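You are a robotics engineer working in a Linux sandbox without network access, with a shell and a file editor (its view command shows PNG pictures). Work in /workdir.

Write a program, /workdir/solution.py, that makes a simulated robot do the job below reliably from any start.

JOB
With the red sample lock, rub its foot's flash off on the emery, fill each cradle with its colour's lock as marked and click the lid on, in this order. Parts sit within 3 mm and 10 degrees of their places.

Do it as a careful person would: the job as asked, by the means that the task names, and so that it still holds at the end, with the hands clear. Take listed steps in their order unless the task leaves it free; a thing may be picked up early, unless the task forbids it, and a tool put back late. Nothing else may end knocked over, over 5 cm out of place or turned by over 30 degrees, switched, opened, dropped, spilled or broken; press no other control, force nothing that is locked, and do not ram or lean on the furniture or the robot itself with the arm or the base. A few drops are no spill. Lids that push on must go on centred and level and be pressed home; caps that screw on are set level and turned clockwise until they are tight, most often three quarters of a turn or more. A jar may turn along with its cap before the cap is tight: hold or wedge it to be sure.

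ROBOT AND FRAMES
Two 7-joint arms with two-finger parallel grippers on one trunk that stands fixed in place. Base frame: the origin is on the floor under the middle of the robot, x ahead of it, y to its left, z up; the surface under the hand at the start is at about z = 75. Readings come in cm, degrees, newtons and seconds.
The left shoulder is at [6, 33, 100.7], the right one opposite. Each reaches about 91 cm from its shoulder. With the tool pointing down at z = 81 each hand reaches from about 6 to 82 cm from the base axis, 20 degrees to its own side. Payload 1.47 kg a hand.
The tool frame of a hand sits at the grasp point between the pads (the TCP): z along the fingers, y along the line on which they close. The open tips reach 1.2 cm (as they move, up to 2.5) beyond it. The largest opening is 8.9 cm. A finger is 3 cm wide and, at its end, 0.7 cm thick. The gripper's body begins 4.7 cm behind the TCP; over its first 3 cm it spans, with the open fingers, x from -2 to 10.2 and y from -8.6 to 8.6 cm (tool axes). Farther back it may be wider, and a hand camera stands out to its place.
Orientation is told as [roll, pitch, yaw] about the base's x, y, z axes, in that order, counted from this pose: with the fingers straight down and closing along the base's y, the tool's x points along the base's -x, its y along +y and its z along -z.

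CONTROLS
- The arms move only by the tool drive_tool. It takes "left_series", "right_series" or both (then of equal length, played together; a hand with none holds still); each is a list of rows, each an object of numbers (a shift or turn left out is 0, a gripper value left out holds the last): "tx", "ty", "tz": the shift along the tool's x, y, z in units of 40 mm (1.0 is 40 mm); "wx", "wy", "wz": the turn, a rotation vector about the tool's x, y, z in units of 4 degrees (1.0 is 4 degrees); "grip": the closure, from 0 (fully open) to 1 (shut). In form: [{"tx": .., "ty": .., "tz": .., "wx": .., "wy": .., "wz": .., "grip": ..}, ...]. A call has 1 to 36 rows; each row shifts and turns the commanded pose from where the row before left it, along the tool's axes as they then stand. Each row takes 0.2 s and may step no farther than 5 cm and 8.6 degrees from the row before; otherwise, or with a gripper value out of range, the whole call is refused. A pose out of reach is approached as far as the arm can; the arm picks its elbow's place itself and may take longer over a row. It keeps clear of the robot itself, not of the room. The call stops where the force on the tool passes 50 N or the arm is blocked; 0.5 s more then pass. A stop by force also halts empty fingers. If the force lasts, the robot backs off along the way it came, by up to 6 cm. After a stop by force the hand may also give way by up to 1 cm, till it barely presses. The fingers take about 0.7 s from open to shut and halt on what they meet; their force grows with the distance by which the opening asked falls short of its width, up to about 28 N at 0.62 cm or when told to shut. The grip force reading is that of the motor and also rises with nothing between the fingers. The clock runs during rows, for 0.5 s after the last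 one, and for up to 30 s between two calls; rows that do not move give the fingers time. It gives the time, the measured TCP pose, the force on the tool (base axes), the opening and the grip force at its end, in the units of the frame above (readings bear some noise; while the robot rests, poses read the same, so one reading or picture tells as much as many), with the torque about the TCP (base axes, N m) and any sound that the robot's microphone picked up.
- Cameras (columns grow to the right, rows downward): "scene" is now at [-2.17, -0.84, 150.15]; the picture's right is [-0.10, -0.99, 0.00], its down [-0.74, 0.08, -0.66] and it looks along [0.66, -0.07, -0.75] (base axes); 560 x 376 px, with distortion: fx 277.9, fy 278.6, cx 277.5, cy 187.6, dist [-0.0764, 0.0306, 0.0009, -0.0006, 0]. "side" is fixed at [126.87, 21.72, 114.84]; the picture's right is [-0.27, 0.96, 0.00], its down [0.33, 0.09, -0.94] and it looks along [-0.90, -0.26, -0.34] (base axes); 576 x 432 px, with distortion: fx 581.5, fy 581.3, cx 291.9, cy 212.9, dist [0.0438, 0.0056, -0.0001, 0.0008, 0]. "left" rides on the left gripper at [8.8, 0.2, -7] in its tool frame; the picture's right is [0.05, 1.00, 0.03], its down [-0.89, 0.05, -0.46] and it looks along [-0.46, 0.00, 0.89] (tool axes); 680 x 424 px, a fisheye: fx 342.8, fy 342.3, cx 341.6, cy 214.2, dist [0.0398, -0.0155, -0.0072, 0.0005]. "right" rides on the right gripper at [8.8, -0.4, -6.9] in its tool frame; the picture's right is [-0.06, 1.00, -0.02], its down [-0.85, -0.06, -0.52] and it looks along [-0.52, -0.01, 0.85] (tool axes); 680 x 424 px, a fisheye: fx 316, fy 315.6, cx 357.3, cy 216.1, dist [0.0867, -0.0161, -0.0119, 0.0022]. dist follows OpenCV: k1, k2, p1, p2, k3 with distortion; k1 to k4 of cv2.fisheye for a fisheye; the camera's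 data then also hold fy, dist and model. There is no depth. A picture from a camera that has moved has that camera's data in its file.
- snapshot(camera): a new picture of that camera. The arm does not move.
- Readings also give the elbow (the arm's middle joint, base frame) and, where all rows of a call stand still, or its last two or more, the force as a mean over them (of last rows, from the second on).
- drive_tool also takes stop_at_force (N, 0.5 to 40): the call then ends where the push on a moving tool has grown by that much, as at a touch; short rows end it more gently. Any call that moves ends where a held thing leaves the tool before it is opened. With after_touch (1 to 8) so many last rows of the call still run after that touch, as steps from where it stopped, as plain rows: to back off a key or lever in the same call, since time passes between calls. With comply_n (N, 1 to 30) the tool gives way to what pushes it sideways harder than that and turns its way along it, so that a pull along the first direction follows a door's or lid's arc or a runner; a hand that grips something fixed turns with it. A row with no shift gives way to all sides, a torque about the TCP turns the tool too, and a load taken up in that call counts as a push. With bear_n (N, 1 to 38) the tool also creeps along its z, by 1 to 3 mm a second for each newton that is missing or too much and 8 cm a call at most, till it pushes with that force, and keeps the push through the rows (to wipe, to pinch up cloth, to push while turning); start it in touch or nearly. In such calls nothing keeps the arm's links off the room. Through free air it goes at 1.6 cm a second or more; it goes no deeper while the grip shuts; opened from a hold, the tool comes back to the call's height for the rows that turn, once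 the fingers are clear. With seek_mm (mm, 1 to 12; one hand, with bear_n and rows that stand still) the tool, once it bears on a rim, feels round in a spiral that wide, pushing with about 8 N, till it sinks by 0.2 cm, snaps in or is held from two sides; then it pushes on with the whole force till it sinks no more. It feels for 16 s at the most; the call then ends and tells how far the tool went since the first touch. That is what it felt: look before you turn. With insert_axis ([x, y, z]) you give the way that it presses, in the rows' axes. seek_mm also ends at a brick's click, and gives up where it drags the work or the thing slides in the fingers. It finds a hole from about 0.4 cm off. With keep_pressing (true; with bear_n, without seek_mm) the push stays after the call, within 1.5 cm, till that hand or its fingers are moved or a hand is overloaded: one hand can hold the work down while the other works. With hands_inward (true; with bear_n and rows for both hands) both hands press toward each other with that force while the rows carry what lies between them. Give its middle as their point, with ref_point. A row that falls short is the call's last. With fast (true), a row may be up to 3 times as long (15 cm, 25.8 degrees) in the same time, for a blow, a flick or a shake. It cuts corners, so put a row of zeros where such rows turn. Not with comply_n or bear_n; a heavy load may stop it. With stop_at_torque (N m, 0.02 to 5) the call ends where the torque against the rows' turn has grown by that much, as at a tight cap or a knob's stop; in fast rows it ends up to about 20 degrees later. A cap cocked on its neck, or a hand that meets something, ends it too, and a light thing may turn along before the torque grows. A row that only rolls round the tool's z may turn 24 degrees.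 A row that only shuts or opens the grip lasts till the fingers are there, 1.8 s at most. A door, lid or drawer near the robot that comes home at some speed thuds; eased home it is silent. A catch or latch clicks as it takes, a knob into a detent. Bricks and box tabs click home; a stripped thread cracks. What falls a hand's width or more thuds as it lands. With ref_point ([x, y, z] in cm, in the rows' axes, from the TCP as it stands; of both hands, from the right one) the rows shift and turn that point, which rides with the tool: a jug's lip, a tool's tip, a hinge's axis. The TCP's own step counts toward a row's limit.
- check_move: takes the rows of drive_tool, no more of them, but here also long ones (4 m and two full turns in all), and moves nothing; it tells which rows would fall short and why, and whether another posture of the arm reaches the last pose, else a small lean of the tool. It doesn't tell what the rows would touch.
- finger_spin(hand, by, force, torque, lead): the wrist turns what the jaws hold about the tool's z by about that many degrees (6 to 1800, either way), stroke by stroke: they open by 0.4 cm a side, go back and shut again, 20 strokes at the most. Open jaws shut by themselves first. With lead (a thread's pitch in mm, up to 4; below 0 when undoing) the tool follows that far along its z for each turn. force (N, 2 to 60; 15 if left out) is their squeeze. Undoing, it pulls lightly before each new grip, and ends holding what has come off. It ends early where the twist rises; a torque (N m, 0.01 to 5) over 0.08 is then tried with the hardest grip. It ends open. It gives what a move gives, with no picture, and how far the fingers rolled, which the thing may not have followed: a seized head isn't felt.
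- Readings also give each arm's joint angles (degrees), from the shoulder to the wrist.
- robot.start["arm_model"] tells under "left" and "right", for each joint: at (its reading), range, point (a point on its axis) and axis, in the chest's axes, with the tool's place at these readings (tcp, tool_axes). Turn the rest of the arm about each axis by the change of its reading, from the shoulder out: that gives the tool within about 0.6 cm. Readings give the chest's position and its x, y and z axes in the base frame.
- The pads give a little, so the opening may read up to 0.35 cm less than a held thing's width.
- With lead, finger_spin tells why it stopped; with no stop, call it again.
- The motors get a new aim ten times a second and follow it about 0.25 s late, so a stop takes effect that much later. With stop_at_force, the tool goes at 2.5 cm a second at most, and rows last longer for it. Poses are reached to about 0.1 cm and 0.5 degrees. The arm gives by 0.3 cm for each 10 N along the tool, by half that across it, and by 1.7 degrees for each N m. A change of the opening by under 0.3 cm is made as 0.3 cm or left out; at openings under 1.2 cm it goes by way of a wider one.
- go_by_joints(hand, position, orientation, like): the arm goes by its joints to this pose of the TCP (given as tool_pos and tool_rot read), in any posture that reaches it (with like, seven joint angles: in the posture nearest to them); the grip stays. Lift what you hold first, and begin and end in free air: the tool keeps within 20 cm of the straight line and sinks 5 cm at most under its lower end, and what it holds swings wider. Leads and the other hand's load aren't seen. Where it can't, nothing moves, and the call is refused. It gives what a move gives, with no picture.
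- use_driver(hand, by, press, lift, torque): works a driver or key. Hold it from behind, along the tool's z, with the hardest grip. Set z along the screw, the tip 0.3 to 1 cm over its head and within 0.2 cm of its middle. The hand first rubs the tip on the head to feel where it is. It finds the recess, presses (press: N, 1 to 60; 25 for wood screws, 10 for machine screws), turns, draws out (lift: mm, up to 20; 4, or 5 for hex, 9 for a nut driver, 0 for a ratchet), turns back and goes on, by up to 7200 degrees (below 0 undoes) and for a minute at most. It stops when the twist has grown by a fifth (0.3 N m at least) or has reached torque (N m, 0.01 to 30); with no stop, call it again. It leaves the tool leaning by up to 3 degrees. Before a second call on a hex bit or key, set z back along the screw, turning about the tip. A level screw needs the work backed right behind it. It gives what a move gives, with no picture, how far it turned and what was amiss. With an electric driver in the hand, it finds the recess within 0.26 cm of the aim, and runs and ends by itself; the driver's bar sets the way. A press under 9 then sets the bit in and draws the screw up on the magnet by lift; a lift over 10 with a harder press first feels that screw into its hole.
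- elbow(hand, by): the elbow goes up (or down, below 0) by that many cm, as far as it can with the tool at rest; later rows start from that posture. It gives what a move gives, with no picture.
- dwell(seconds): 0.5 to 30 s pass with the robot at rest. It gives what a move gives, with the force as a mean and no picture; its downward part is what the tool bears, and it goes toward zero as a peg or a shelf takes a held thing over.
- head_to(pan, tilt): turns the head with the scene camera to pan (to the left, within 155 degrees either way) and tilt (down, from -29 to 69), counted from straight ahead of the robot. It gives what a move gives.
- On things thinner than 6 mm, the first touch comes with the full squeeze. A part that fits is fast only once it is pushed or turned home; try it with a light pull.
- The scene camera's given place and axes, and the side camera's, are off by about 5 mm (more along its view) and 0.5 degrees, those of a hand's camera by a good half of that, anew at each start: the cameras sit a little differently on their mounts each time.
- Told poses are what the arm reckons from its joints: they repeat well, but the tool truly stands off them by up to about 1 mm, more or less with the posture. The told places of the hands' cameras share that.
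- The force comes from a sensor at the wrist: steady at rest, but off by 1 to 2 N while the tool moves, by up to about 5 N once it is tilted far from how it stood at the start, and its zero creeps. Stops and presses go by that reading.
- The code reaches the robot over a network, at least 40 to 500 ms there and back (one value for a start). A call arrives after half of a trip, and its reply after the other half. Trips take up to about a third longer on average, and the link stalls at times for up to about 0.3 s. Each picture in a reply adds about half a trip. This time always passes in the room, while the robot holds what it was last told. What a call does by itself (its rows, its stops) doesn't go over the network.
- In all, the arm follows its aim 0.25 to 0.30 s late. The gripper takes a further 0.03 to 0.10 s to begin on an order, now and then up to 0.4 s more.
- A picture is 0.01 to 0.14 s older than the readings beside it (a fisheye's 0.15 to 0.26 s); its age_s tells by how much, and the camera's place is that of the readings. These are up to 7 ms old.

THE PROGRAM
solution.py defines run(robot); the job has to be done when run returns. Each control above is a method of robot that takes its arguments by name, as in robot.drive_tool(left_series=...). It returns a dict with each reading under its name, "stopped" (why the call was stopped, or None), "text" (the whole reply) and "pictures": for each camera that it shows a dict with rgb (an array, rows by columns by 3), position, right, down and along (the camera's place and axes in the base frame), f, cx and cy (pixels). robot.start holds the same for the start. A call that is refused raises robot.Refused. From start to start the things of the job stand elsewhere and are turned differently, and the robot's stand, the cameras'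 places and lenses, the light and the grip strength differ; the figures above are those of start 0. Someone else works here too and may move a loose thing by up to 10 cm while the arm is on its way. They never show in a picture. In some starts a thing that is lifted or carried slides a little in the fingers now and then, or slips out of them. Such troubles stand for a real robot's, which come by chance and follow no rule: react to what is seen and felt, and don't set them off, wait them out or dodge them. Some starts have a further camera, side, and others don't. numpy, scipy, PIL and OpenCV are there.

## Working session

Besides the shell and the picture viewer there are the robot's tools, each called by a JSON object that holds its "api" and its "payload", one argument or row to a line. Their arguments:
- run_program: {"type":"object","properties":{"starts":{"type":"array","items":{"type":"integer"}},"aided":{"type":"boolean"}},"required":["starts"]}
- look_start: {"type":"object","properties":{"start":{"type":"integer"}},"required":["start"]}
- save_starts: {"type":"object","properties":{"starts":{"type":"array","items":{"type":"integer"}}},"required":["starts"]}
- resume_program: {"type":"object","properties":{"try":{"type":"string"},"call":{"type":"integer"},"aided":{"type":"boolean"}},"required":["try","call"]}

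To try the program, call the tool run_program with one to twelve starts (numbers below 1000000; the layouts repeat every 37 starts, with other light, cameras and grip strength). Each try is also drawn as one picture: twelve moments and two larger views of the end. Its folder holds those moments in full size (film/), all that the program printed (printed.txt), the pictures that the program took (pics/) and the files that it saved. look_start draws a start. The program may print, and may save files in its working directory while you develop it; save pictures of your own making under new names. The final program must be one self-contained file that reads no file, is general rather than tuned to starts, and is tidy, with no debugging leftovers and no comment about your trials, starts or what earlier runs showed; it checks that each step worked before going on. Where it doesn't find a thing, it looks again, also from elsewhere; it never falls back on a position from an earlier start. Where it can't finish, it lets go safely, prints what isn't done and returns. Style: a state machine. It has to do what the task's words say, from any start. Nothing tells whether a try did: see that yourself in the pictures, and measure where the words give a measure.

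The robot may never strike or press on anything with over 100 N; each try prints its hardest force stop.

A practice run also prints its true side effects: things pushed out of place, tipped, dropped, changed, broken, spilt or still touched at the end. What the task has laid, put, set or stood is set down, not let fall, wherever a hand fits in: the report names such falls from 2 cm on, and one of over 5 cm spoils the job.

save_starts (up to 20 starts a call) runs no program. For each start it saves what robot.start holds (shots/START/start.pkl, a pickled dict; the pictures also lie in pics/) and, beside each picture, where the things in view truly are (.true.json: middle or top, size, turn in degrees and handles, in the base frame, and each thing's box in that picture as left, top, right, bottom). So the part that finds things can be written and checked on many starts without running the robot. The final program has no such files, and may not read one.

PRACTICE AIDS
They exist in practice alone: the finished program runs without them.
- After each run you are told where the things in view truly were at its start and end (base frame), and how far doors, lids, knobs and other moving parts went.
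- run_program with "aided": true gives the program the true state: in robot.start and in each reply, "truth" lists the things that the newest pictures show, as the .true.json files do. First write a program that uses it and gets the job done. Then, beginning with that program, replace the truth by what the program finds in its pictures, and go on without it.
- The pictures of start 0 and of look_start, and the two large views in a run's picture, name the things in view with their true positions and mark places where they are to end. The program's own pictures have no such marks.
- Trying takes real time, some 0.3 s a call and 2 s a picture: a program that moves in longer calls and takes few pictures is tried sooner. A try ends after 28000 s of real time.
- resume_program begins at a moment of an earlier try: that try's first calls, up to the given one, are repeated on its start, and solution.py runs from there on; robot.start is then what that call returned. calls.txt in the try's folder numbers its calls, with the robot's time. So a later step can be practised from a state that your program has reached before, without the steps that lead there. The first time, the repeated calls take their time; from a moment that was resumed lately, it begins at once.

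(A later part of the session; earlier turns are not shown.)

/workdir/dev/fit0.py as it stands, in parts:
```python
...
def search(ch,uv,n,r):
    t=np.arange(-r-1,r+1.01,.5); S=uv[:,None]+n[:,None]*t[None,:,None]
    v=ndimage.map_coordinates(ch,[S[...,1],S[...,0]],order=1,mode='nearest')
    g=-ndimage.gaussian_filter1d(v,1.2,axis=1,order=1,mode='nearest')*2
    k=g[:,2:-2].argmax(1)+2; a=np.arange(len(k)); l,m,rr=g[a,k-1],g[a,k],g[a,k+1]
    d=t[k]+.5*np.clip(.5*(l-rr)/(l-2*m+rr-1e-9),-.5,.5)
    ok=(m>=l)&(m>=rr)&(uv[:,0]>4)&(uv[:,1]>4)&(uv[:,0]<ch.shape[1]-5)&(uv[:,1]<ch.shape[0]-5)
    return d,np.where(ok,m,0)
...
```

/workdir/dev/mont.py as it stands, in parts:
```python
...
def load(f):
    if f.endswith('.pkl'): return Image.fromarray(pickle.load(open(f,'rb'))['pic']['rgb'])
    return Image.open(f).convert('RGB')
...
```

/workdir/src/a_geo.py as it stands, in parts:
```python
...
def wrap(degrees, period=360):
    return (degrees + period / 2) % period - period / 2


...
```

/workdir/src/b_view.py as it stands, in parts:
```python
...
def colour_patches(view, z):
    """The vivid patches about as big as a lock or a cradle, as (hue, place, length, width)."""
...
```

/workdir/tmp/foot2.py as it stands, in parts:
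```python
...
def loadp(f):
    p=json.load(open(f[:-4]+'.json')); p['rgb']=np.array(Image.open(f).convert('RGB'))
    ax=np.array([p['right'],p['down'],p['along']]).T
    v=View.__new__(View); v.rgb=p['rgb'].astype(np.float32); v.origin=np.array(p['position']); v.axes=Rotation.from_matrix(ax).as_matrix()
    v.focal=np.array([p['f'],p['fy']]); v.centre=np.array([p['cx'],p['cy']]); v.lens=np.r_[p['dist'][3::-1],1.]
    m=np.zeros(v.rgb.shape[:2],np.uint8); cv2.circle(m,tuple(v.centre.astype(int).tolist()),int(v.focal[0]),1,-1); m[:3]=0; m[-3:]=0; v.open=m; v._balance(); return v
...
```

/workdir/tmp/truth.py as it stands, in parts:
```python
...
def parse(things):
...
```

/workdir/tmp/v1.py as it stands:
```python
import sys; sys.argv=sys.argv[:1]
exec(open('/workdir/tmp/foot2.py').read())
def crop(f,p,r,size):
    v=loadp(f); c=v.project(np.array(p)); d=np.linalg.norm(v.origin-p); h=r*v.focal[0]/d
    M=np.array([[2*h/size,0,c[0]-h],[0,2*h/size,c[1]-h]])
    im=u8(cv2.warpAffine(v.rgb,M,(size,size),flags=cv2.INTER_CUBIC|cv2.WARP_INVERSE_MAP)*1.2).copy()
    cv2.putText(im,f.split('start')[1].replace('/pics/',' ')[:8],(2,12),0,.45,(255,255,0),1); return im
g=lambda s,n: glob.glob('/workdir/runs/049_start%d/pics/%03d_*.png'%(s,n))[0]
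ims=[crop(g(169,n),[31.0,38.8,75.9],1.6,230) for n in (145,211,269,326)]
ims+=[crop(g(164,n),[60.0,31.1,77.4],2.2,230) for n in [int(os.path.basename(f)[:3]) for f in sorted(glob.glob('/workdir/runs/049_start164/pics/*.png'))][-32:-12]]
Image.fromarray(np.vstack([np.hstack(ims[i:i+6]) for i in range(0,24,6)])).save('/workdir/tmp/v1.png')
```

View /workdir/tmp/v1.png

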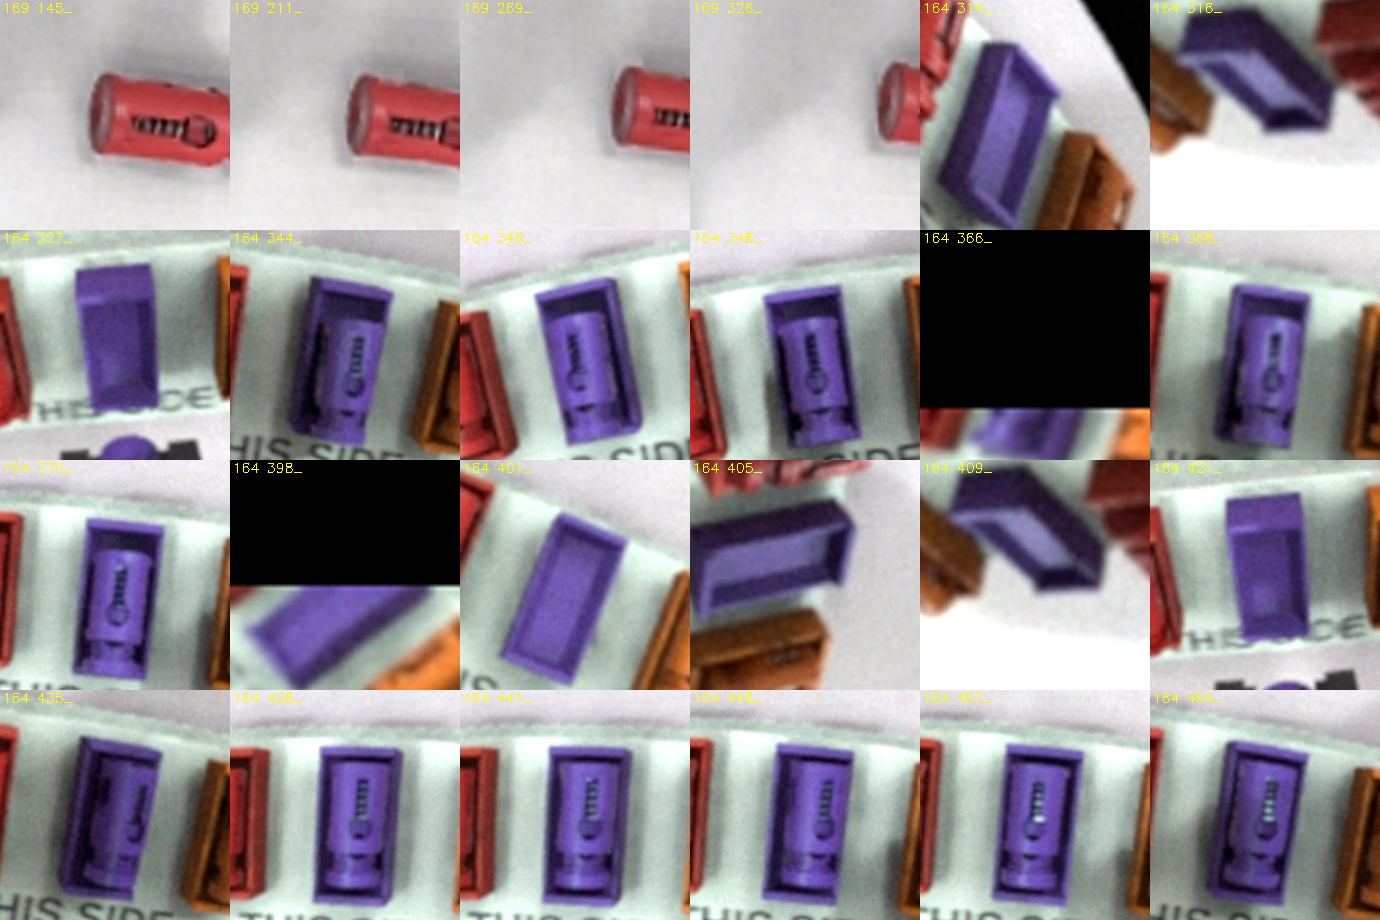

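```bash
cd /workdir && cat > tmp/v2.py <<'EOF'
src=open('/workdir/tmp/v1.py').read().split('ims=[')[0]; exec(src)
fs=[f for f in sorted(glob.glob('/workdir/runs/049_start169/pics/*.png')) if f.endswith(('left.png','right.png'))]
ims=[]
for f in fs:
    n=int(os.path.basename(f)[:3]); v=loadp(f)
    for hue,pl,l,w in colour_patches(v,75.9):
        if abs(wrap(hue))<9 and l<3.6 and w<1.7 and np.linalg.norm(pl[:3]-v.origin)<17 and np.linalg.norm(pl[:2]-[45.3,38.4])>6: ims.append(crop(f,pl[:3],1.7,230)); break
ims=ims[:2]+ims[-10:] if len(ims)>12 else ims
ims+=[ims[0]*0]*(-len(ims)%6)
Image.fromarray(np.vstack([np.hstack(ims[i:i+6]) for i in range(0,len(ims),6)])).save('/workdir/tmp/v1.png')
EOF
python3 tmp/v2.py
```

```text
(no output)
```

View /workdir/tmp/v1.png

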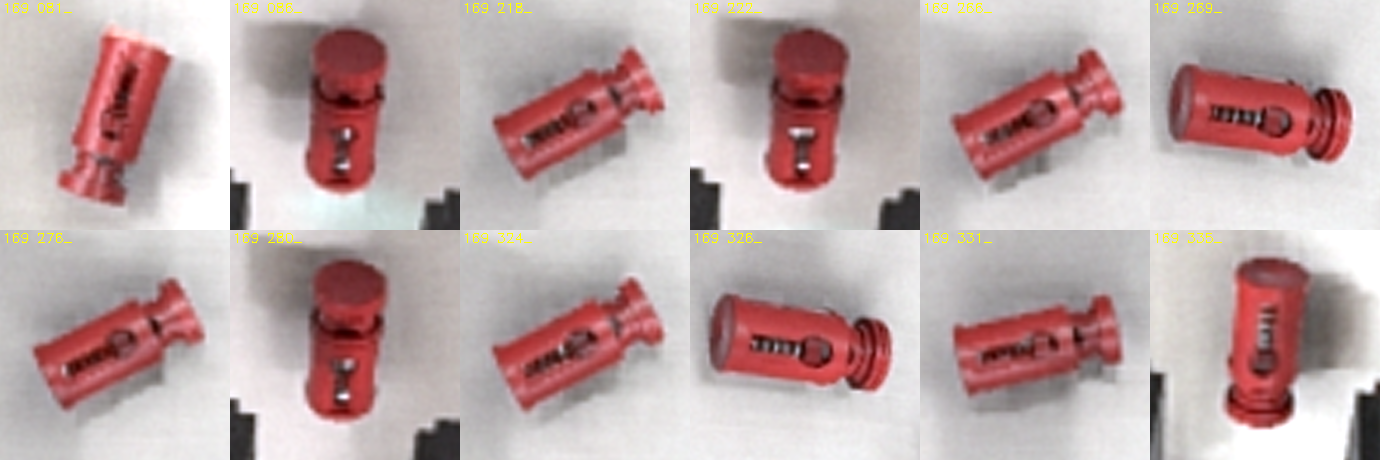

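```bash
cd /workdir && md5sum solution.py && python3 - <<'EOF'
import ast,re
s=open('solution.py').read(); t=ast.parse(s)
names=[n.name for n in ast.walk(t) if isinstance(n,(ast.FunctionDef,ast.ClassDef))]+[x.id for n in t.body if isinstance(n,ast.Assign) for g in n.targets for x in ast.walk(g) if isinstance(x,ast.Name)]
print('unused defs',[n for n in names if len(re.findall(r'\b'+n+r'\b',s))<2])
for f in ast.walk(t):
    if isinstance(f,ast.FunctionDef):
        st={n.id for n in ast.walk(f) if isinstance(n,ast.Name) and isinstance(n.ctx,ast.Store)}; ld={n.id for n in ast.walk(f) if isinstance(n,ast.Name) and isinstance(n.ctx,ast.Load)}
        if st-ld-{'_'}: print(f.name,st-ld-{'_'})
print([l for l in s.split('\n') if re.search(r'truth|pickle|\bopen\(|trial|debug',l)])
EOF
```

```text
737fbf467057e99f33f00496a1b036fa  solution.py
unused defs []
[]
```

{"api": "run_program", "payload": {
  "starts": [25,26,27,28,29,30,31,32,33,34,35,36]
}}

```text
start 25: the program ran to its end; ended at 72 s after 42 calls; force stops 0; side effects: none; picture: runs/050_start25/film.png
truly, at the start (base frame, cm): sample lock middle [70.3, -4.6, 76.0], turned -66.0 degrees; sample lock middle [58.3, -25.0, 76.0], turned -107.0 degrees; sample lock middle [59.0, -11.6, 76.0], turned 116.0 degrees; sample lock middle [58.6, -5.6, 76.0], turned 175.0 degrees; sample lock middle [64.6, -8.9, 76.0], turned -41.0 degrees; case lid middle [50.7, -34.9, 76.9], turned 34.0 degrees; mug middle [45.6, -51.5, 80.4], turned 173.0 degrees; lid middle [50.3, -64.9, 96.5], turned 65.0 degrees; green lock button middle [59.4, -25.4, 76.0], slid to -0.0 (shut 0.0, open 0.4); water bottle middle [50.3, -64.9, 86.2], turned 65.0 degrees; purple lock button middle [58.5, -6.7, 76.0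], slid to -0.0 (shut 0.0, open 0.4); yellow lock button middle [58.0, -12.1, 76.0], slid to -0.0 (shut 0.0, open 0.4); bowl middle [60.6, -55.0, 77.7], turned 39.0 degrees
truly, at the end (base frame, cm): sample lock middle [70.3, -4.6, 76.0], turned -66.0 degrees; sample lock middle [58.3, -25.0, 76.0], turned -107.0 degrees; sample lock middle [59.0, -11.6, 76.0], turned 116.0 degrees; sample lock middle [58.6, -5.6, 76.0], turned 175.0 degrees; sample lock middle [64.6, -8.9, 76.0], turned -41.0 degrees; case lid middle [50.7, -34.9, 76.9], turned 34.0 degrees; lid middle [50.3, -64.9, 96.5], turned 65.0 degrees; mug middle [45.6, -51.5, 80.4], turned 173.0 degrees; water bottle middle [50.3, -64.9, 86.2], turned 65.0 degrees; bowl middle [60.6, -55.0, 77.7], turned 39.0 degrees
truly, parts that move: green lock button slides from 0 (shut) to 4 (open) mm: -0 at the start, -0 to -0 on the way, -0 at the end; purple lock button slides from 0 (shut) to 4 (open) mm: -0 at the start, -0 to -0 on the way, -0 at the end; yellow lock button slides from 0 (shut) to 4 (open) mm: -0 at the start, -0 to -0 on the way, -0 at the end; orange lock button slides from 0 (shut) to 4 (open) mm: -0 at the start, -0 to -0 on the way, -0 at the end; red lock button slides from 0 (shut) to 4 (open) mm: -0 at the start, -0 to -0 on the way, -0 at the end; cord lock button slides from 0 (shut) to 4 (open) mm: -0 at the start, -0 to -0 on the way, -0 at the end
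rub: no pose gives a view
rub: no pose gives a view
rub: no pose gives a view
rub: no pose gives a view
rub: no pose gives a view
rub: no pose gives a view
Not done: rubbing the red lock's flash off, filling the red cradle, filling the orange cradle, filling the yellow cradle, filling the green cradle, filling the purple cradle, clicking the lid on

start 26: the program ran to its end; ended at 917 s after 416 calls; force stops 0; side effects: none; picture: runs/050_start26/film.png
truly, at the start (base frame, cm): sample lock middle [63.1, 4.5, 75.9], turned -86.0 degrees; sample lock middle [59.5, 9.6, 75.9], turned -83.0 degrees; sample lock middle [45.2, -3.6, 75.9], turned 141.0 degrees; sample lock middle [54.4, 6.4, 75.9], turned -135.0 degrees; sample lock middle [70.0, 10.9, 75.9], turned -72.0 degrees; case lid middle [47.7, -13.5, 76.7], turned -158.0 degrees; yellow lock button middle [44.5, -4.4, 75.9], slid to -0.0 (shut 0.0, open 0.4); purple lock button middle [55.2, 5.6, 75.9], slid to -0.0 (shut 0.0, open 0.4); sample plinth middle [66.7, -1.9, 76.3], turned -154.0 degrees; mug middle [49.0, -38.0, 80.5], turned -164.0 degrees; red lock button middle [64.3, 4.5, 75.9], slid to -0.0 (shut 0.0, open 0.4); green lock button middle [60.6, 9.7, 75.9], slid to -0.0 (shut 0.0, open 0.4); lid middle [56.0, -48.2, 96.4], turned 66.0 degrees; cord lock middle [73.3, -15.8, 75.9], turned -3.0 degrees; bowl middle [63.7, -35.1, 77.6], turned 23.0 degrees; blocked cord lock middle [76.1, -13.7, 75.9], turned 106.0 degrees
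truly, at the end (base frame, cm): sample lock middle [67.2, -2.8, 77.3], turned 25.0 degrees; sample lock middle [72.4, -0.3, 77.3], turned 26.0 degrees; sample lock middle [69.7, -1.6, 77.3], turned 25.0 degrees; sample lock middle [64.6, -4.1, 77.3], turned 26.0 degrees; sample lock middle [62.2, -5.2, 77.3], turned 26.0 degrees; case lid middle [66.8, -1.9, 77.0], turned 26.0 degrees; lid middle [56.0, -48.2, 96.4], turned 66.0 degrees; mug middle [49.0, -38.0, 80.5], turned -164.0 degrees; water bottle middle [56.0, -48.2, 86.0], turned 66.0 degrees
truly, parts that move: yellow lock button slides from 0 (shut) to 4 (open) mm: -0 at the start, -0 to -0 on the way, -0 at the end; purple lock button slides from 0 (shut) to 4 (open) mm: -0 at the start, -0 to -0 on the way, -0 at the end; red lock button slides from 0 (shut) to 4 (open) mm: -0 at the start, -0 to -0 on the way, -0 at the end; green lock button slides from 0 (shut) to 4 (open) mm: -0 at the start, -0 to -0 on the way, -0 at the end; orange lock button slides from 0 (shut) to 4 (open) mm: -0 at the start, -0 to -0 on the way, -0 at the end; cord lock button slides from 0 (shut) to 4 (open) mm: -0 at the start, -0 to -0 on the way, -0 at the end

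start 27: the program ran to its end; ended at 829 s after 403 calls; force stops 0; side effects: none; picture: runs/050_start27/film.png
truly, at the start (base frame, cm): sample lock middle [59.6, 13.5, 75.3], turned -70.0 degrees; sample lock middle [53.7, -6.4, 75.3], turned -98.0 degrees; sample lock middle [50.7, 3.0, 75.3], turned 125.0 degrees; sample lock middle [61.6, 7.5, 75.3], turned -133.0 degrees; sample lock middle [57.7, 5.3, 75.3], turned -35.0 degrees; case lid middle [45.5, -22.4, 76.1], turned -90.0 degrees; green lock button middle [54.8, -6.5, 75.3], slid to -0.0 (shut 0.0, open 0.4); yellow lock button middle [49.8, 2.4, 75.3], slid to -0.0 (shut 0.0, open 0.4); mug middle [46.8, -43.4, 79.5], turned -154.0 degrees; red lock button middle [60.7, 13.9, 75.3], slid to -0.0 (shut 0.0, open 0.4); orange lock button middle [58.4, 6.3, 75.3], slid to -0.0 (shut 0.0, open 0.4); purple lock button middle [62.4, 6.8, 75.3], slid to -0.0 (shut 0.0, open 0.4); lid middle [55.9, -53.7, 95.8], turned 69.0 degrees; sample plinth middle [64.0, -7.1, 75.7], turned -87.0 degrees; bowl middle [62.1, -42.4, 77.1], turned 15.0 degrees; cord lock button middle [70.5, -20.6, 75.3], slid to -0.0 (shut 0.0, open 0.4)
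truly, at the end (base frame, cm): sample lock middle [64.9, -7.1, 76.7], turned 92.0 degrees; sample lock middle [64.7, -1.4, 76.7], turned 93.0 degrees; sample lock middle [64.7, -4.3, 76.7], turned 93.0 degrees; sample lock middle [65.0, -9.8, 76.7], turned 93.0 degrees; sample lock middle [65.1, -12.7, 76.7], turned 92.0 degrees; case lid middle [64.0, -7.1, 76.4], turned -88.0 degrees; lid middle [55.9, -53.7, 95.8], turned 69.0 degrees; mug middle [46.8, -43.4, 79.5], turned -154.0 degrees; water bottle middle [55.9, -53.7, 85.4], turned 69.0 degrees; bowl middle [62.1, -42.4, 77.1], turned 15.0 degrees
truly, parts that move: green lock button slides from 0 (shut) to 4 (open) mm: -0 at the start, -0 to -0 on the way, -0 at the end; yellow lock button slides from 0 (shut) to 4 (open) mm: -0 at the start, -0 to -0 on the way, -0 at the end; red lock button slides from 0 (shut) to 4 (open) mm: -0 at the start, -0 to -0 on the way, -0 at the end; orange lock button slides from 0 (shut) to 4 (open) mm: -0 at the start, -0 to -0 on the way, -0 at the end; purple lock button slides from 0 (shut) to 4 (open) mm: -0 at the start, -0 to -0 on the way, -0 at the end; cord lock button slides from 0 (shut) to 4 (open) mm: -0 at the start, -0 to -0 on the way, -0 at the end

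start 28: the program ran to its end; ended at 784 s after 407 calls; force stops 0; side effects: none; picture: runs/050_start28/film.png
truly, at the start (base frame, cm): sample lock middle [74.3, -2.2, 76.4], turned -105.0 degrees; sample lock middle [54.9, -16.7, 76.4], turned -134.0 degrees; sample lock middle [48.3, -16.6, 76.4], turned 162.0 degrees; sample lock middle [53.7, -8.3, 76.4], turned -153.0 degrees; sample lock middle [64.4, -8.8, 76.4], turned -74.0 degrees; case lid middle [53.6, -29.1, 77.2], turned 145.0 degrees; yellow lock button middle [47.9, -17.7, 76.4], slid to -0.0 (shut 0.0, open 0.4); green lock button middle [55.8, -17.5, 76.4], slid to -0.0 (shut 0.0, open 0.4); purple lock button middle [54.2, -9.3, 76.4], slid to -0.0 (shut 0.0, open 0.4); sample plinth middle [66.5, -15.3, 76.8], turned -177.0 degrees; orange lock button middle [65.5, -8.5, 76.4], slid to -0.0 (shut 0.0, open 0.4); mug middle [43.0, -52.2, 80.4], turned 155.0 degrees; cord lock button middle [72.2, -30.7, 76.4], slid to -0.0 (shut 0.0, open 0.4); lid middle [53.2, -61.7, 96.8], turned 71.0 degrees; cord lock middle [73.3, -30.8, 76.4], turned -5.0 degrees; bowl middle [61.1, -51.3, 78.1], turned 71.0 degrees
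truly, at the end (base frame, cm): sample lock middle [66.6, -16.2, 77.8], turned 3.0 degrees; sample lock middle [72.2, -16.0, 77.8], turned 3.0 degrees; sample lock middle [69.3, -16.1, 77.8], turned 2.0 degrees; sample lock middle [63.7, -16.3, 77.8], turned 3.0 degrees; sample lock middle [61.0, -16.4, 77.8], turned 1.0 degrees; case lid middle [66.5, -15.3, 77.5], turned -177.0 degrees; lid middle [53.2, -61.7, 96.8], turned 71.0 degrees; mug middle [43.0, -52.2, 80.4], turned 155.0 degrees; water bottle middle [53.2, -61.7, 86.5], turned 71.0 degrees; bowl middle [61.1, -51.3, 78.1], turned 71.0 degrees
truly, parts that move: yellow lock button slides from 0 (shut) to 4 (open) mm: -0 at the start, -0 to -0 on the way, -0 at the end; green lock button slides from 0 (shut) to 4 (open) mm: -0 at the start, -0 to -0 on the way, -0 at the end; purple lock button slides from 0 (shut) to 4 (open) mm: -0 at the start, -0 to -0 on the way, -0 at the end; orange lock button slides from 0 (shut) to 4 (open) mm: -0 at the start, -0 to -0 on the way, -0 at the end; cord lock button slides from 0 (shut) to 4 (open) mm: -0 at the start, -0 to -0 on the way, -0 at the end; red lock button slides from 0 (shut) to 4 (open) mm: -0 at the start, -0 to -0 on the way, -0 at the end

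start 29: the program ran to its end; ended at 857 s after 405 calls; force stops 0; side effects: none; picture: runs/050_start29/film.png
truly, at the start (base frame, cm): sample lock middle [37.0, 48.7, 75.6], turned -55.0 degrees; sample lock middle [42.7, 35.1, 75.6], turned -104.0 degrees; sample lock middle [42.2, 21.2, 75.6], turned -176.0 degrees; sample lock middle [38.0, 43.2, 75.6], turned -83.0 degrees; sample lock middle [45.0, 38.6, 75.6], turned 25.0 degrees; case lid middle [54.8, 17.6, 76.4], turned 4.0 degrees; red lock button middle [37.9, 49.3, 75.6], slid to -0.0 (shut 0.0, open 0.4); purple lock button middle [39.2, 43.4, 75.6], slid to -0.0 (shut 0.0, open 0.4); orange lock button middle [44.6, 39.6, 75.6], slid to -0.0 (shut 0.0, open 0.4); green lock button middle [43.8, 34.8, 75.6], slid to -0.0 (shut 0.0, open 0.4); emery pad middle [53.2, 55.6, 75.8], turned -138.0 degrees; sample plinth middle [51.9, 38.6, 76.0], turned -63.0 degrees; springless cord lock middle [64.1, 45.0, 75.6], turned 63.0 degrees; cord lock button middle [64.7, 46.0, 75.6], slid to -0.0 (shut 0.0, open 0.4); mug middle [60.5, -0.7, 79.8], turned -155.0 degrees; cord lock button middle [65.9, 41.4, 75.6], slid to -0.0 (shut 0.0, open 0.4)
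truly, at the end (base frame, cm): sample lock middle [52.9, 39.1, 77.0], turned 116.0 degrees; sample lock middle [50.3, 44.1, 77.0], turned 117.0 degrees; sample lock middle [51.5, 41.5, 77.0], turned 117.0 degrees; sample lock middle [54.2, 36.5, 77.0], turned 117.0 degrees; sample lock middle [55.4, 34.0, 77.0], turned 116.0 degrees; case lid middle [52.0, 38.6, 76.7], turned -63.0 degrees; green lock button middle [49.3, 43.6, 77.0], slid to -0.0 (shut 0.0, open 0.4); yellow lock button middle [50.5, 41.0, 77.0], slid to -0.0 (shut 0.0, open 0.4); red lock button middle [51.8, 38.6, 77.0], slid to -0.0 (shut 0.0, open 0.4); sample plinth middle [52.0, 38.6, 76.0], turned -63.0 degrees; purple lock button middle [53.2, 36.0, 77.0], slid to -0.0 (shut 0.0, open 0.4); emery pad middle [53.2, 55.6, 75.8], turned -138.0 degrees; orange lock button middle [54.4, 33.5, 77.0], slid to -0.0 (shut 0.0, open 0.4)
truly, parts that move: red lock button slides from 0 (shut) to 4 (open) mm: -0 at the start, -0 to -0 on the way, -0 at the end; purple lock button slides from 0 (shut) to 4 (open) mm: -0 at the start, -0 to -0 on the way, -0 at the end; orange lock button slides from 0 (shut) to 4 (open) mm: -0 at the start, -0 to -0 on the way, -0 at the end; green lock button slides from 0 (shut) to 4 (open) mm: -0 at the start, -0 to -0 on the way, -0 at the end; cord lock button slides from 0 (shut) to 4 (open) mm: -0 at the start, -0 to -0 on the way, -0 at the end; yellow lock button slides from 0 (shut) to 4 (open) mm: -0 at the start, -0 to -0 on the way, -0 at the end

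start 30: the program ran to its end; ended at 955 s after 417 calls; force stops 0; side effects: none; picture: runs/050_start30/film.png
truly, at the start (base frame, cm): sample lock middle [39.4, 52.7, 76.3], turned -1.0 degrees; sample lock middle [34.1, 36.6, 76.3], turned -84.0 degrees; sample lock middle [35.3, 25.7, 76.3], turned -130.0 degrees; sample lock middle [40.3, 40.1, 76.3], turned -118.0 degrees; sample lock middle [41.4, 30.0, 76.3], turned 9.0 degrees; case lid middle [46.8, 16.5, 77.1], turned 109.0 degrees; lid middle [73.2, 1.6, 96.7], turned 123.0 degrees; mug middle [62.7, -1.1, 80.5], turned -90.0 degrees; green lock button middle [35.2, 36.8, 76.3], slid to -0.0 (shut 0.0, open 0.4); purple lock button middle [41.3, 39.6, 76.3], slid to -0.0 (shut 0.0, open 0.4); red lock button middle [39.5, 53.9, 76.3], slid to -0.0 (shut 0.0, open 0.4); yellow lock button middle [36.2, 24.9, 76.3], slid to -0.0 (shut 0.0, open 0.4); orange lock button middle [41.2, 31.2, 76.3], slid to -0.0 (shut 0.0, open 0.4); sample plinth middle [47.6, 41.9, 76.7], turned -49.0 degrees; water bottle middle [73.2, 1.6, 86.4], turned 123.0 degrees; bowl middle [69.0, 15.4, 78.0], turned 62.0 degrees
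truly, at the end (base frame, cm): sample lock middle [48.4, 42.6, 77.7], turned 130.0 degrees; sample lock middle [44.8, 46.8, 77.7], turned 130.0 degrees; sample lock middle [46.6, 44.7, 77.7], turned 130.0 degrees; sample lock middle [50.3, 40.4, 77.7], turned 131.0 degrees; sample lock middle [52.1, 38.3, 77.7], turned 130.0 degrees; case lid middle [47.7, 41.9, 77.4], turned -50.0 degrees; green lock button middle [43.9, 46.0, 77.7], slid to -0.0 (shut 0.0, open 0.4); yellow lock button middle [45.7, 44.0, 77.7], slid to -0.0 (shut 0.0, open 0.4); red lock button middle [47.5, 41.8, 77.7], slid to -0.0 (shut 0.0, open 0.4); purple lock button middle [49.4, 39.7, 77.7], slid to -0.0 (shut 0.0, open 0.4); sample plinth middle [47.7, 41.9, 76.7], turned -50.0 degrees; orange lock button middle [51.2, 37.5, 77.7], slid to -0.0 (shut 0.0, open 0.4); emery pad middle [50.3, 58.0, 76.4], turned -115.0 degrees; springless cord lock middle [58.6, 50.2, 76.3], turned 67.0 degrees; cord lock button middle [59.0, 51.3, 76.3], slid to -0.0 (shut 0.0, open 0.4); cord lock button middle [60.6, 46.8, 76.3], slid to -0.0 (shut 0.0, open 0.4)
truly, parts that move: green lock button slides from 0 (shut) to 4 (open) mm: -0 at the start, -0 to -0 on the way, -0 at the end; purple lock button slides from 0 (shut) to 4 (open) mm: -0 at the start, -0 to -0 on the way, -0 at the end; red lock button slides from 0 (shut) to 4 (open) mm: -0 at the start, -0 to -0 on the way, -0 at the end; yellow lock button slides from 0 (shut) to 4 (open) mm: -0 at the start, -0 to -0 on the way, -0 at the end; orange lock button slides from 0 (shut) to 4 (open) mm: -0 at the start, -0 to -0 on the way, -0 at the end; cord lock button slides from 0 (shut) to 4 (open) mm: -0 at the start, -0 to -0 on the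 way, -0 at the end

start 31: the program ran to its end; ended at 980 s after 461 calls; force stops 0; side effects: none; picture: runs/050_start31/film.png
truly, at the start (base frame, cm): sample lock middle [68.1, 22.5, 75.7], turned -98.0 degrees; sample lock middle [64.3, -7.1, 75.7], turned -108.0 degrees; sample lock middle [49.4, 4.6, 75.7], turned 114.0 degrees; sample lock middle [69.9, 9.7, 75.7], turned -167.0 degrees; sample lock middle [59.1, -2.7, 75.7], turned -47.0 degrees; case lid middle [53.3, -12.8, 76.5], turned 73.0 degrees; lid middle [54.7, -42.0, 96.1], turned 48.0 degrees; mug middle [45.1, -34.5, 80.2], turned -171.0 degrees; water bottle middle [54.7, -42.0, 85.8], turned 48.0 degrees; bowl middle [61.9, -30.9, 77.4], turned 39.0 degrees; yellow lock button middle [48.4, 4.2, 75.7], slid to -0.0 (shut 0.0, open 0.4); orange lock button middle [60.0, -1.9, 75.7], slid to -0.0 (shut 0.0, open 0.4); red lock button middle [69.2, 22.4, 75.7], slid to -0.0 (shut 0.0, open 0.4); cord lock button middle [75.2, -12.5, 75.7], slid to -0.0 (shut 0.0, open 0.4); sample plinth middle [69.4, 2.6, 76.1], turned -178.0 degrees; cord lock middle [74.5, -28.5, 75.7], turned 134.0 degrees
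truly, at the end (base frame, cm): sample lock middle [69.5, 1.5, 77.1], turned 2.0 degrees; sample lock middle [75.2, 1.6, 77.1], turned 1.0 degrees; sample lock middle [72.4, 1.7, 77.1], turned 2.0 degrees; sample lock middle [66.7, 1.5, 77.1], turned 1.0 degrees; sample lock middle [64.0, 1.5, 77.1], turned 2.0 degrees; case lid middle [69.6, 2.5, 76.8], turned -179.0 degrees; lid middle [54.7, -42.0, 96.1], turned 48.0 degrees; mug middle [45.1, -34.5, 80.2], turned -171.0 degrees; water bottle middle [54.7, -42.0, 85.8], turned 48.0 degrees
truly, parts that move: yellow lock button slides from 0 (shut) to 4 (open) mm: -0 at the start, -0 to -0 on the way, -0 at the end; orange lock button slides from 0 (shut) to 4 (open) mm: -0 at the start, -0 to -0 on the way, -0 at the end; red lock button slides from 0 (shut) to 4 (open) mm: -0 at the start, -0 to -0 on the way, -0 at the end; cord lock button slides from 0 (shut) to 4 (open) mm: -0 at the start, -0 to -0 on the way, -0 at the end; purple lock button slides from 0 (shut) to 4 (open) mm: -0 at the start, -0 to -0 on the way, -0 at the end; green lock button slides from 0 (shut) to 4 (open) mm: -0 at the start, -0 to -0 on the way, -0 at the end

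start 32: the program ran to its end; ended at 990 s after 443 calls; force stops 0; side effects: none; picture: runs/050_start32/film.png
truly, at the start (base frame, cm): sample lock middle [61.3, 27.8, 75.8], turned -37.0 degrees; sample lock middle [61.6, 21.3, 75.8], turned -99.0 degrees; sample lock middle [50.0, 11.5, 75.8], turned -174.0 degrees; sample lock middle [54.2, 18.2, 75.8], turned -160.0 degrees; sample lock middle [57.9, 19.7, 75.8], turned -38.0 degrees; case lid middle [46.5, -1.9, 76.6], turned -73.0 degrees; red lock button middle [62.0, 28.8, 75.8], slid to -0.0 (shut 0.0, open 0.4); orange lock button middle [58.6, 20.6, 75.8], slid to -0.0 (shut 0.0, open 0.4); green lock button middle [62.7, 21.1, 75.8], slid to -0.0 (shut 0.0, open 0.4); lid middle [57.0, -36.1, 96.3], turned 71.0 degrees; mug middle [48.6, -25.3, 79.7], turned 164.0 degrees; purple lock button middle [54.5, 17.1, 75.8], slid to -0.0 (shut 0.0, open 0.4); yellow lock button middle [50.1, 10.4, 75.8], slid to -0.0 (shut 0.0, open 0.4); water bottle middle [57.0, -36.1, 85.9], turned 71.0 degrees; bowl middle [65.5, -23.6, 77.5], turned 58.0 degrees
truly, at the end (base frame, cm): sample lock middle [67.4, 9.0, 77.2], turned -7.0 degrees; sample lock middle [72.9, 8.4, 77.2], turned -7.0 degrees; sample lock middle [70.2, 8.8, 77.2], turned -7.0 degrees; sample lock middle [64.6, 9.3, 77.2], turned -7.0 degrees; sample lock middle [61.8, 9.8, 77.2], turned -7.0 degrees; case lid middle [67.5, 10.0, 76.9], turned -7.0 degrees; lid middle [57.0, -36.1, 96.3], turned 71.0 degrees; water bottle middle [57.0, -36.1, 85.9], turned 71.0 degrees; mug middle [48.6, -25.3, 79.7], turned 164.0 degrees
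truly, parts that move: red lock button slides from 0 (shut) to 4 (open) mm: -0 at the start, -0 to -0 on the way, -0 at the end; orange lock button slides from 0 (shut) to 4 (open) mm: -0 at the start, -0 to -0 on the way, -0 at the end; green lock button slides from 0 (shut) to 4 (open) mm: -0 at the start, -0 to -0 on the way, -0 at the end; purple lock button slides from 0 (shut) to 4 (open) mm: -0 at the start, -0 to -0 on the way, -0 at the end; yellow lock button slides from 0 (shut) to 4 (open) mm: -0 at the start, -0 to -0 on the way, -0 at the end; cord lock button slides from 0 (shut) to 4 (open) mm: -0 at the start, -0 to -0 on the way, -0 at the end

start 33: the program ran to its end; ended at 923 s after 404 calls; force stops 0; side effects: none; picture: runs/050_start33/film.png
truly, at the start (base frame, cm): sample lock middle [68.3, 7.8, 75.5], turned -48.0 degrees; sample lock middle [56.3, -3.3, 75.5], turned -92.0 degrees; sample lock middle [54.8, -12.8, 75.5], turned 130.0 degrees; sample lock middle [57.3, 2.4, 75.5], turned -141.0 degrees; sample lock middle [62.7, -2.9, 75.5], turned -64.0 degrees; case lid middle [51.2, -28.5, 76.3], turned -97.0 degrees; yellow lock button middle [53.9, -13.5, 75.5], slid to -0.0 (shut 0.0, open 0.4); green lock button middle [57.4, -3.3, 75.5], slid to -0.0 (shut 0.0, open 0.4); mug middle [43.8, -42.7, 79.6], turned -177.0 degrees; purple lock button middle [58.0, 1.5, 75.5], slid to -0.0 (shut 0.0, open 0.4); orange lock button middle [63.7, -2.4, 75.5], slid to -0.0 (shut 0.0, open 0.4); sample plinth middle [67.3, -8.9, 75.9], turned -167.0 degrees; cord lock button middle [71.6, -23.5, 75.5], slid to -0.0 (shut 0.0, open 0.4); cord lock middle [72.8, -23.7, 75.5], turned -7.0 degrees; bowl middle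 [61.7, -44.7, 77.3], turned 30.0 degrees; lid middle [52.3, -56.3, 96.0], turned 56.0 degrees
truly, at the end (base frame, cm): sample lock middle [67.7, -9.8, 76.9], turned 13.0 degrees; sample lock middle [73.1, -8.6, 76.9], turned 13.0 degrees; sample lock middle [70.3, -9.3, 76.9], turned 13.0 degrees; sample lock middle [64.9, -10.4, 76.9], turned 13.0 degrees; sample lock middle [62.2, -11.1, 76.9], turned 13.0 degrees; case lid middle [67.4, -8.9, 76.6], turned 13.0 degrees; lid middle [52.3, -56.3, 96.0], turned 56.0 degrees; mug middle [43.8, -42.7, 79.6], turned -177.0 degrees; water bottle middle [52.3, -56.3, 85.6], turned 56.0 degrees; bowl middle [61.7, -44.7, 77.3], turned 30.0 degrees
truly, parts that move: yellow lock button slides from 0 (shut) to 4 (open) mm: -0 at the start, -0 to -0 on the way, -0 at the end; green lock button slides from 0 (shut) to 4 (open) mm: -0 at the start, -0 to -0 on the way, -0 at the end; purple lock button slides from 0 (shut) to 4 (open) mm: -0 at the start, -0 to -0 on the way, -0 at the end; orange lock button slides from 0 (shut) to 4 (open) mm: -0 at the start, -0 to -0 on the way, -0 at the end; cord lock button slides from 0 (shut) to 4 (open) mm: -0 at the start, -0 to -0 on the way, -0 at the end; red lock button slides from 0 (shut) to 4 (open) mm: -0 at the start, -0 to -0 on the way, -0 at the end

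start 34: the program ran to its end; ended at 2228 s after 918 calls; force stops 0; side effects: none; picture: runs/050_start34/film.png
truly, at the start (base frame, cm): sample lock middle [68.0, 4.2, 76.2], turned -68.0 degrees; sample lock middle [67.2, -8.1, 76.2], turned -154.0 degrees; sample lock middle [61.9, -4.2, 76.2], turned 160.0 degrees; sample lock middle [72.7, -3.2, 76.2], turned -129.0 degrees; sample lock middle [65.4, -1.7, 76.2], turned -66.0 degrees; case lid middle [57.3, -32.2, 77.0], turned -112.0 degrees; yellow lock button middle [61.5, -5.3, 76.2], slid to -0.0 (shut 0.0, open 0.4); lid middle [54.6, -56.2, 96.7], turned 110.0 degrees; mug middle [52.8, -46.0, 80.3], turned 164.0 degrees; green lock button middle [67.7, -9.1, 76.2], slid to -0.0 (shut 0.0, open 0.4); sample plinth middle [71.3, -13.4, 76.6], turned -151.0 degrees; orange lock button middle [66.4, -1.2, 76.2], slid to -0.0 (shut 0.0, open 0.4)
truly, at the end (base frame, cm): sample lock middle [71.9, -14.3, 77.6], turned 29.0 degrees; sample lock middle [76.7, -11.5, 77.6], turned 28.0 degrees; sample lock middle [74.3, -12.9, 77.6], turned 29.0 degrees; sample lock middle [69.4, -15.7, 77.6], turned 29.0 degrees; sample lock middle [67.0, -16.9, 77.6], turned 29.0 degrees; case lid middle [71.4, -13.5, 77.3], turned 29.0 degrees; lid middle [54.6, -56.2, 96.7], turned 110.0 degrees; water bottle middle [54.6, -56.2, 86.3], turned 110.0 degrees; mug middle [52.8, -46.0, 80.3], turned 164.0 degrees
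truly, parts that move: yellow lock button slides from 0 (shut) to 4 (open) mm: -0 at the start, -0 to -0 on the way, -0 at the end; green lock button slides from 0 (shut) to 4 (open) mm: -0 at the start, -0 to -0 on the way, -0 at the end; orange lock button slides from 0 (shut) to 4 (open) mm: -0 at the start, -0 to -0 on the way, -0 at the end; red lock button slides from 0 (shut) to 4 (open) mm: -0 at the start, -0 to -0 on the way, -0 at the end; purple lock button slides from 0 (shut) to 4 (open) mm: -0 at the start, -0 to -0 on the way, -0 at the end; cord lock button slides from 0 (shut) to 4 (open) mm: -0 at the start, -0 to -0 on the way, -0 at the end
The red lock's foot still shows a pale spot after long rubbing.

start 35: the program ran to its end; ended at 886 s after 408 calls; force stops 0; side effects: none; picture: runs/050_start35/film.png
truly, at the start (base frame, cm): sample lock middle [69.6, 23.7, 76.4], turned -69.0 degrees; sample lock middle [58.2, 9.7, 76.4], turned -130.0 degrees; sample lock middle [50.1, 4.8, 76.4], turned -172.0 degrees; sample lock middle [66.4, 25.1, 76.4], turned -172.0 degrees; sample lock middle [59.8, 12.4, 76.4], turned -10.0 degrees; case lid middle [60.9, -7.5, 77.3], turned -66.0 degrees; purple lock button middle [66.5, 24.0, 76.4], slid to -0.0 (shut 0.0, open 0.4); red lock button middle [70.6, 24.1, 76.4], slid to -0.0 (shut 0.0, open 0.4); yellow lock button middle [50.3, 3.7, 76.4], slid to -0.0 (shut 0.0, open 0.4); orange lock button middle [60.0, 13.5, 76.4], slid to -0.0 (shut 0.0, open 0.4); mug middle [44.8, -29.7, 80.5], turned -171.0 degrees; lid middle [58.5, -38.1, 96.9], turned 70.0 degrees; emery pad middle [78.3, 25.4, 76.6], turned -144.0 degrees; green lock button middle [59.1, 8.9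, 76.4], slid to -0.0 (shut 0.0, open 0.4); sample plinth middle [66.5, 11.0, 76.9], turned -79.0 degrees; bowl middle [62.2, -25.5, 78.2], turned 31.0 degrees
truly, at the end (base frame, cm): sample lock middle [67.4, 11.3, 77.9], turned 101.0 degrees; sample lock middle [66.2, 16.6, 77.9], turned 102.0 degrees; sample lock middle [66.9, 13.9, 77.9], turned 101.0 degrees; sample lock middle [68.1, 8.3, 77.9], turned 101.0 degrees; sample lock middle [68.6, 5.7, 77.9], turned 101.0 degrees; case lid middle [66.5, 11.0, 77.6], turned 101.0 degrees; lid middle [58.5, -38.1, 96.9], turned 70.0 degrees; mug middle [44.8, -29.7, 80.5], turned -171.0 degrees; water bottle middle [58.5, -38.1, 86.6], turned 70.0 degrees
truly, parts that move: purple lock button slides from 0 (shut) to 4 (open) mm: -0 at the start, -0 to -0 on the way, -0 at the end; red lock button slides from 0 (shut) to 4 (open) mm: -0 at the start, -0 to -0 on the way, -0 at the end; yellow lock button slides from 0 (shut) to 4 (open) mm: -0 at the start, -0 to -0 on the way, -0 at the end; orange lock button slides from 0 (shut) to 4 (open) mm: -0 at the start, -0 to -0 on the way, -0 at the end; green lock button slides from 0 (shut) to 4 (open) mm: -0 at the start, -0 to -0 on the way, -0 at the end; cord lock button slides from 0 (shut) to 4 (open) mm: -0 at the start, -0 to -0 on the way, -0 at the end

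start 36: the program ran to its end; ended at 1009 s after 448 calls; force stops 0; side effects: none; picture: runs/050_start36/film.png
truly, at the start (base frame, cm): sample lock middle [65.3, 14.5, 74.6], turned -41.0 degrees; sample lock middle [63.8, -9.7, 74.6], turned -103.0 degrees; sample lock middle [59.3, -14.4, 74.6], turned 156.0 degrees; sample lock middle [59.9, 6.8, 74.6], turned -177.0 degrees; sample lock middle [70.3, 9.2, 74.6], turned -37.0 degrees; case lid middle [48.8, -7.0, 75.4], turned -139.0 degrees; yellow lock button middle [58.8, -15.4, 74.6], slid to -0.0 (shut 0.0, open 0.4); mug middle [54.6, -36.1, 78.8], turned -152.0 degrees; green lock button middle [64.9, -10.0, 74.6], slid to -0.0 (shut 0.0, open 0.4); lid middle [62.7, -46.1, 95.0], turned 65.0 degrees; bowl middle [71.2, -36.2, 76.1], turned 45.0 degrees; water bottle middle [62.7, -46.1, 84.7], turned 65.0 degrees; cord lock button middle [79.6, -14.1, 74.6], slid to -0.0 (shut 0.0, open 0.4); purple lock button middle [59.9, 5.7, 74.6], slid to -0.0 (shut 0.0, open 0.4); cord lock middle [80.7, -14.2, 74.6], turned -5.0 degrees; cord lock middle [79.6, -30.1, 74.6], turned 137.0 degrees
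truly, at the end (base frame, cm): sample lock middle [74.9, 0.0, 76.0], turned 55.0 degrees; sample lock middle [78.1, 4.5, 76.0], turned 55.0 degrees; sample lock middle [76.5, 2.2, 76.0], turned 55.0 degrees; sample lock middle [73.4, -2.4, 76.0], turned 55.0 degrees; sample lock middle [71.8, -4.6, 76.0], turned 55.0 degrees; case lid middle [74.1, 0.5, 75.7], turned -125.0 degrees; lid middle [62.7, -46.1, 95.0], turned 65.0 degrees; mug middle [54.6, -36.1, 78.8], turned -152.0 degrees; water bottle middle [62.7, -46.1, 84.7], turned 65.0 degrees
truly, parts that move: yellow lock button slides from 0 (shut) to 4 (open) mm: -0 at the start, -0 to -0 on the way, -0 at the end; green lock button slides from 0 (shut) to 4 (open) mm: -0 at the start, -0 to -0 on the way, -0 at the end; cord lock button slides from 0 (shut) to 4 (open) mm: -0 at the start, -0 to -0 on the way, -0 at the end; purple lock button slides from 0 (shut) to 4 (open) mm: -0 at the start, -0 to -0 on the way, -0 at the end; red lock button slides from 0 (shut) to 4 (open) mm: -0 at the start, -0 to -0 on the way, -0 at the end; orange lock button slides from 0 (shut) to 4 (open) mm: -0 at the start, -0 to -0 on the way, -0 at the end
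```

```bash
cd /workdir && cat > tmp/v3.py <<'EOF'
src=open('/workdir/tmp/v1.py').read().split('ims=[')[0]; exec(src)
fs=sorted(glob.glob('/workdir/runs/050_start25/pics/*.png')); ims=[]
for f in fs:
    p=json.load(open(f[:-4]+'.json')); print(os.path.basename(f),p['position'],p['along'])
    im=cv2.resize(np.array(Image.open(f).convert('RGB')),(480,300)); cv2.putText(im,os.path.basename(f),(2,14),0,.5,(255,0,0),1); ims.append(im)
ims=ims[:12]; ims+=[ims[0]*0]*(-len(ims)%3)
Image.fromarray(np.vstack([np.hstack(ims[i:i+3]) for i in range(0,len(ims),3)])).save('/workdir/tmp/v1.png')
ims=[]
for f in [f for f in sorted(glob.glob('/workdir/runs/050_start34/pics/*.png')) if f.endswith(('left.png','right.png'))]:
    v=loadp(f)
    if v.origin[2]>76.2+15: continue
    for hue,pl,l,w in colour_patches(v,76.2):
        if abs(wrap(hue))<12 and l<4.2 and w<1.7 and np.linalg.norm(pl[:3]-v.origin)<17 and np.linalg.norm(pl[:2]-[71.3,-13.4])>6: ims.append(crop(f,pl[:3],1.6,175)); break
print(len(ims)); ims=ims[:48]; ims+=[ims[0]*0]*(-len(ims)%8)
Image.fromarray(np.vstack([np.hstack(ims[i:i+8]) for i in range(0,len(ims),8)])).save('/workdir/tmp/v2.png')
EOF
python3 tmp/v3.py
```

```text
000_left.png [28.89, 11.28, 115.53] [0.5118, -0.0032, -0.8591]
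000_right.png [31.79, -33.01, 115.98] [0.4763, -0.0085, -0.8792]
000_scene.png [-2.5, -2.54, 150.21] [0.6343, -0.2089, -0.7443]
000_side.png [111.76, 33.58, 115.63] [-0.7839, -0.5232, -0.3344]
010_left.png [61.14, -23.87, 90.97] [-0.1812, 0.052, -0.9821]
012_left.png [61.13, -23.86, 90.98] [-0.1814, 0.0518, -0.982]
016_left.png [60.88, -23.7, 102.97] [-0.1613, 0.0902, -0.9828]
018_left.png [69.33, -19.13, 96.4] [-0.161, 0.0936, -0.9825]
020_left.png [64.38, -20.86, 103.49] [-0.13, 0.1331, -0.9826]
024_left.png [64.32, -15.35, 102.93] [0.0019, 0.1857, -0.9827]
035_left.png [50.37, -34.52, 99.92] [-0.0444, 0.1816, -0.9824]
038_left.png [50.16, -34.56, 100.02] [-0.0478, 0.1749, -0.9835]
042_left.png [50.21, -34.57, 100.13] [-0.0479, 0.1754, -0.9834]
045_left.png [50.15, -34.48, 99.91] [-0.0468, 0.1743, -0.9836]
049_left.png [50.09, -34.63, 100.04] [-0.043, 0.1817, -0.9824]
47
```

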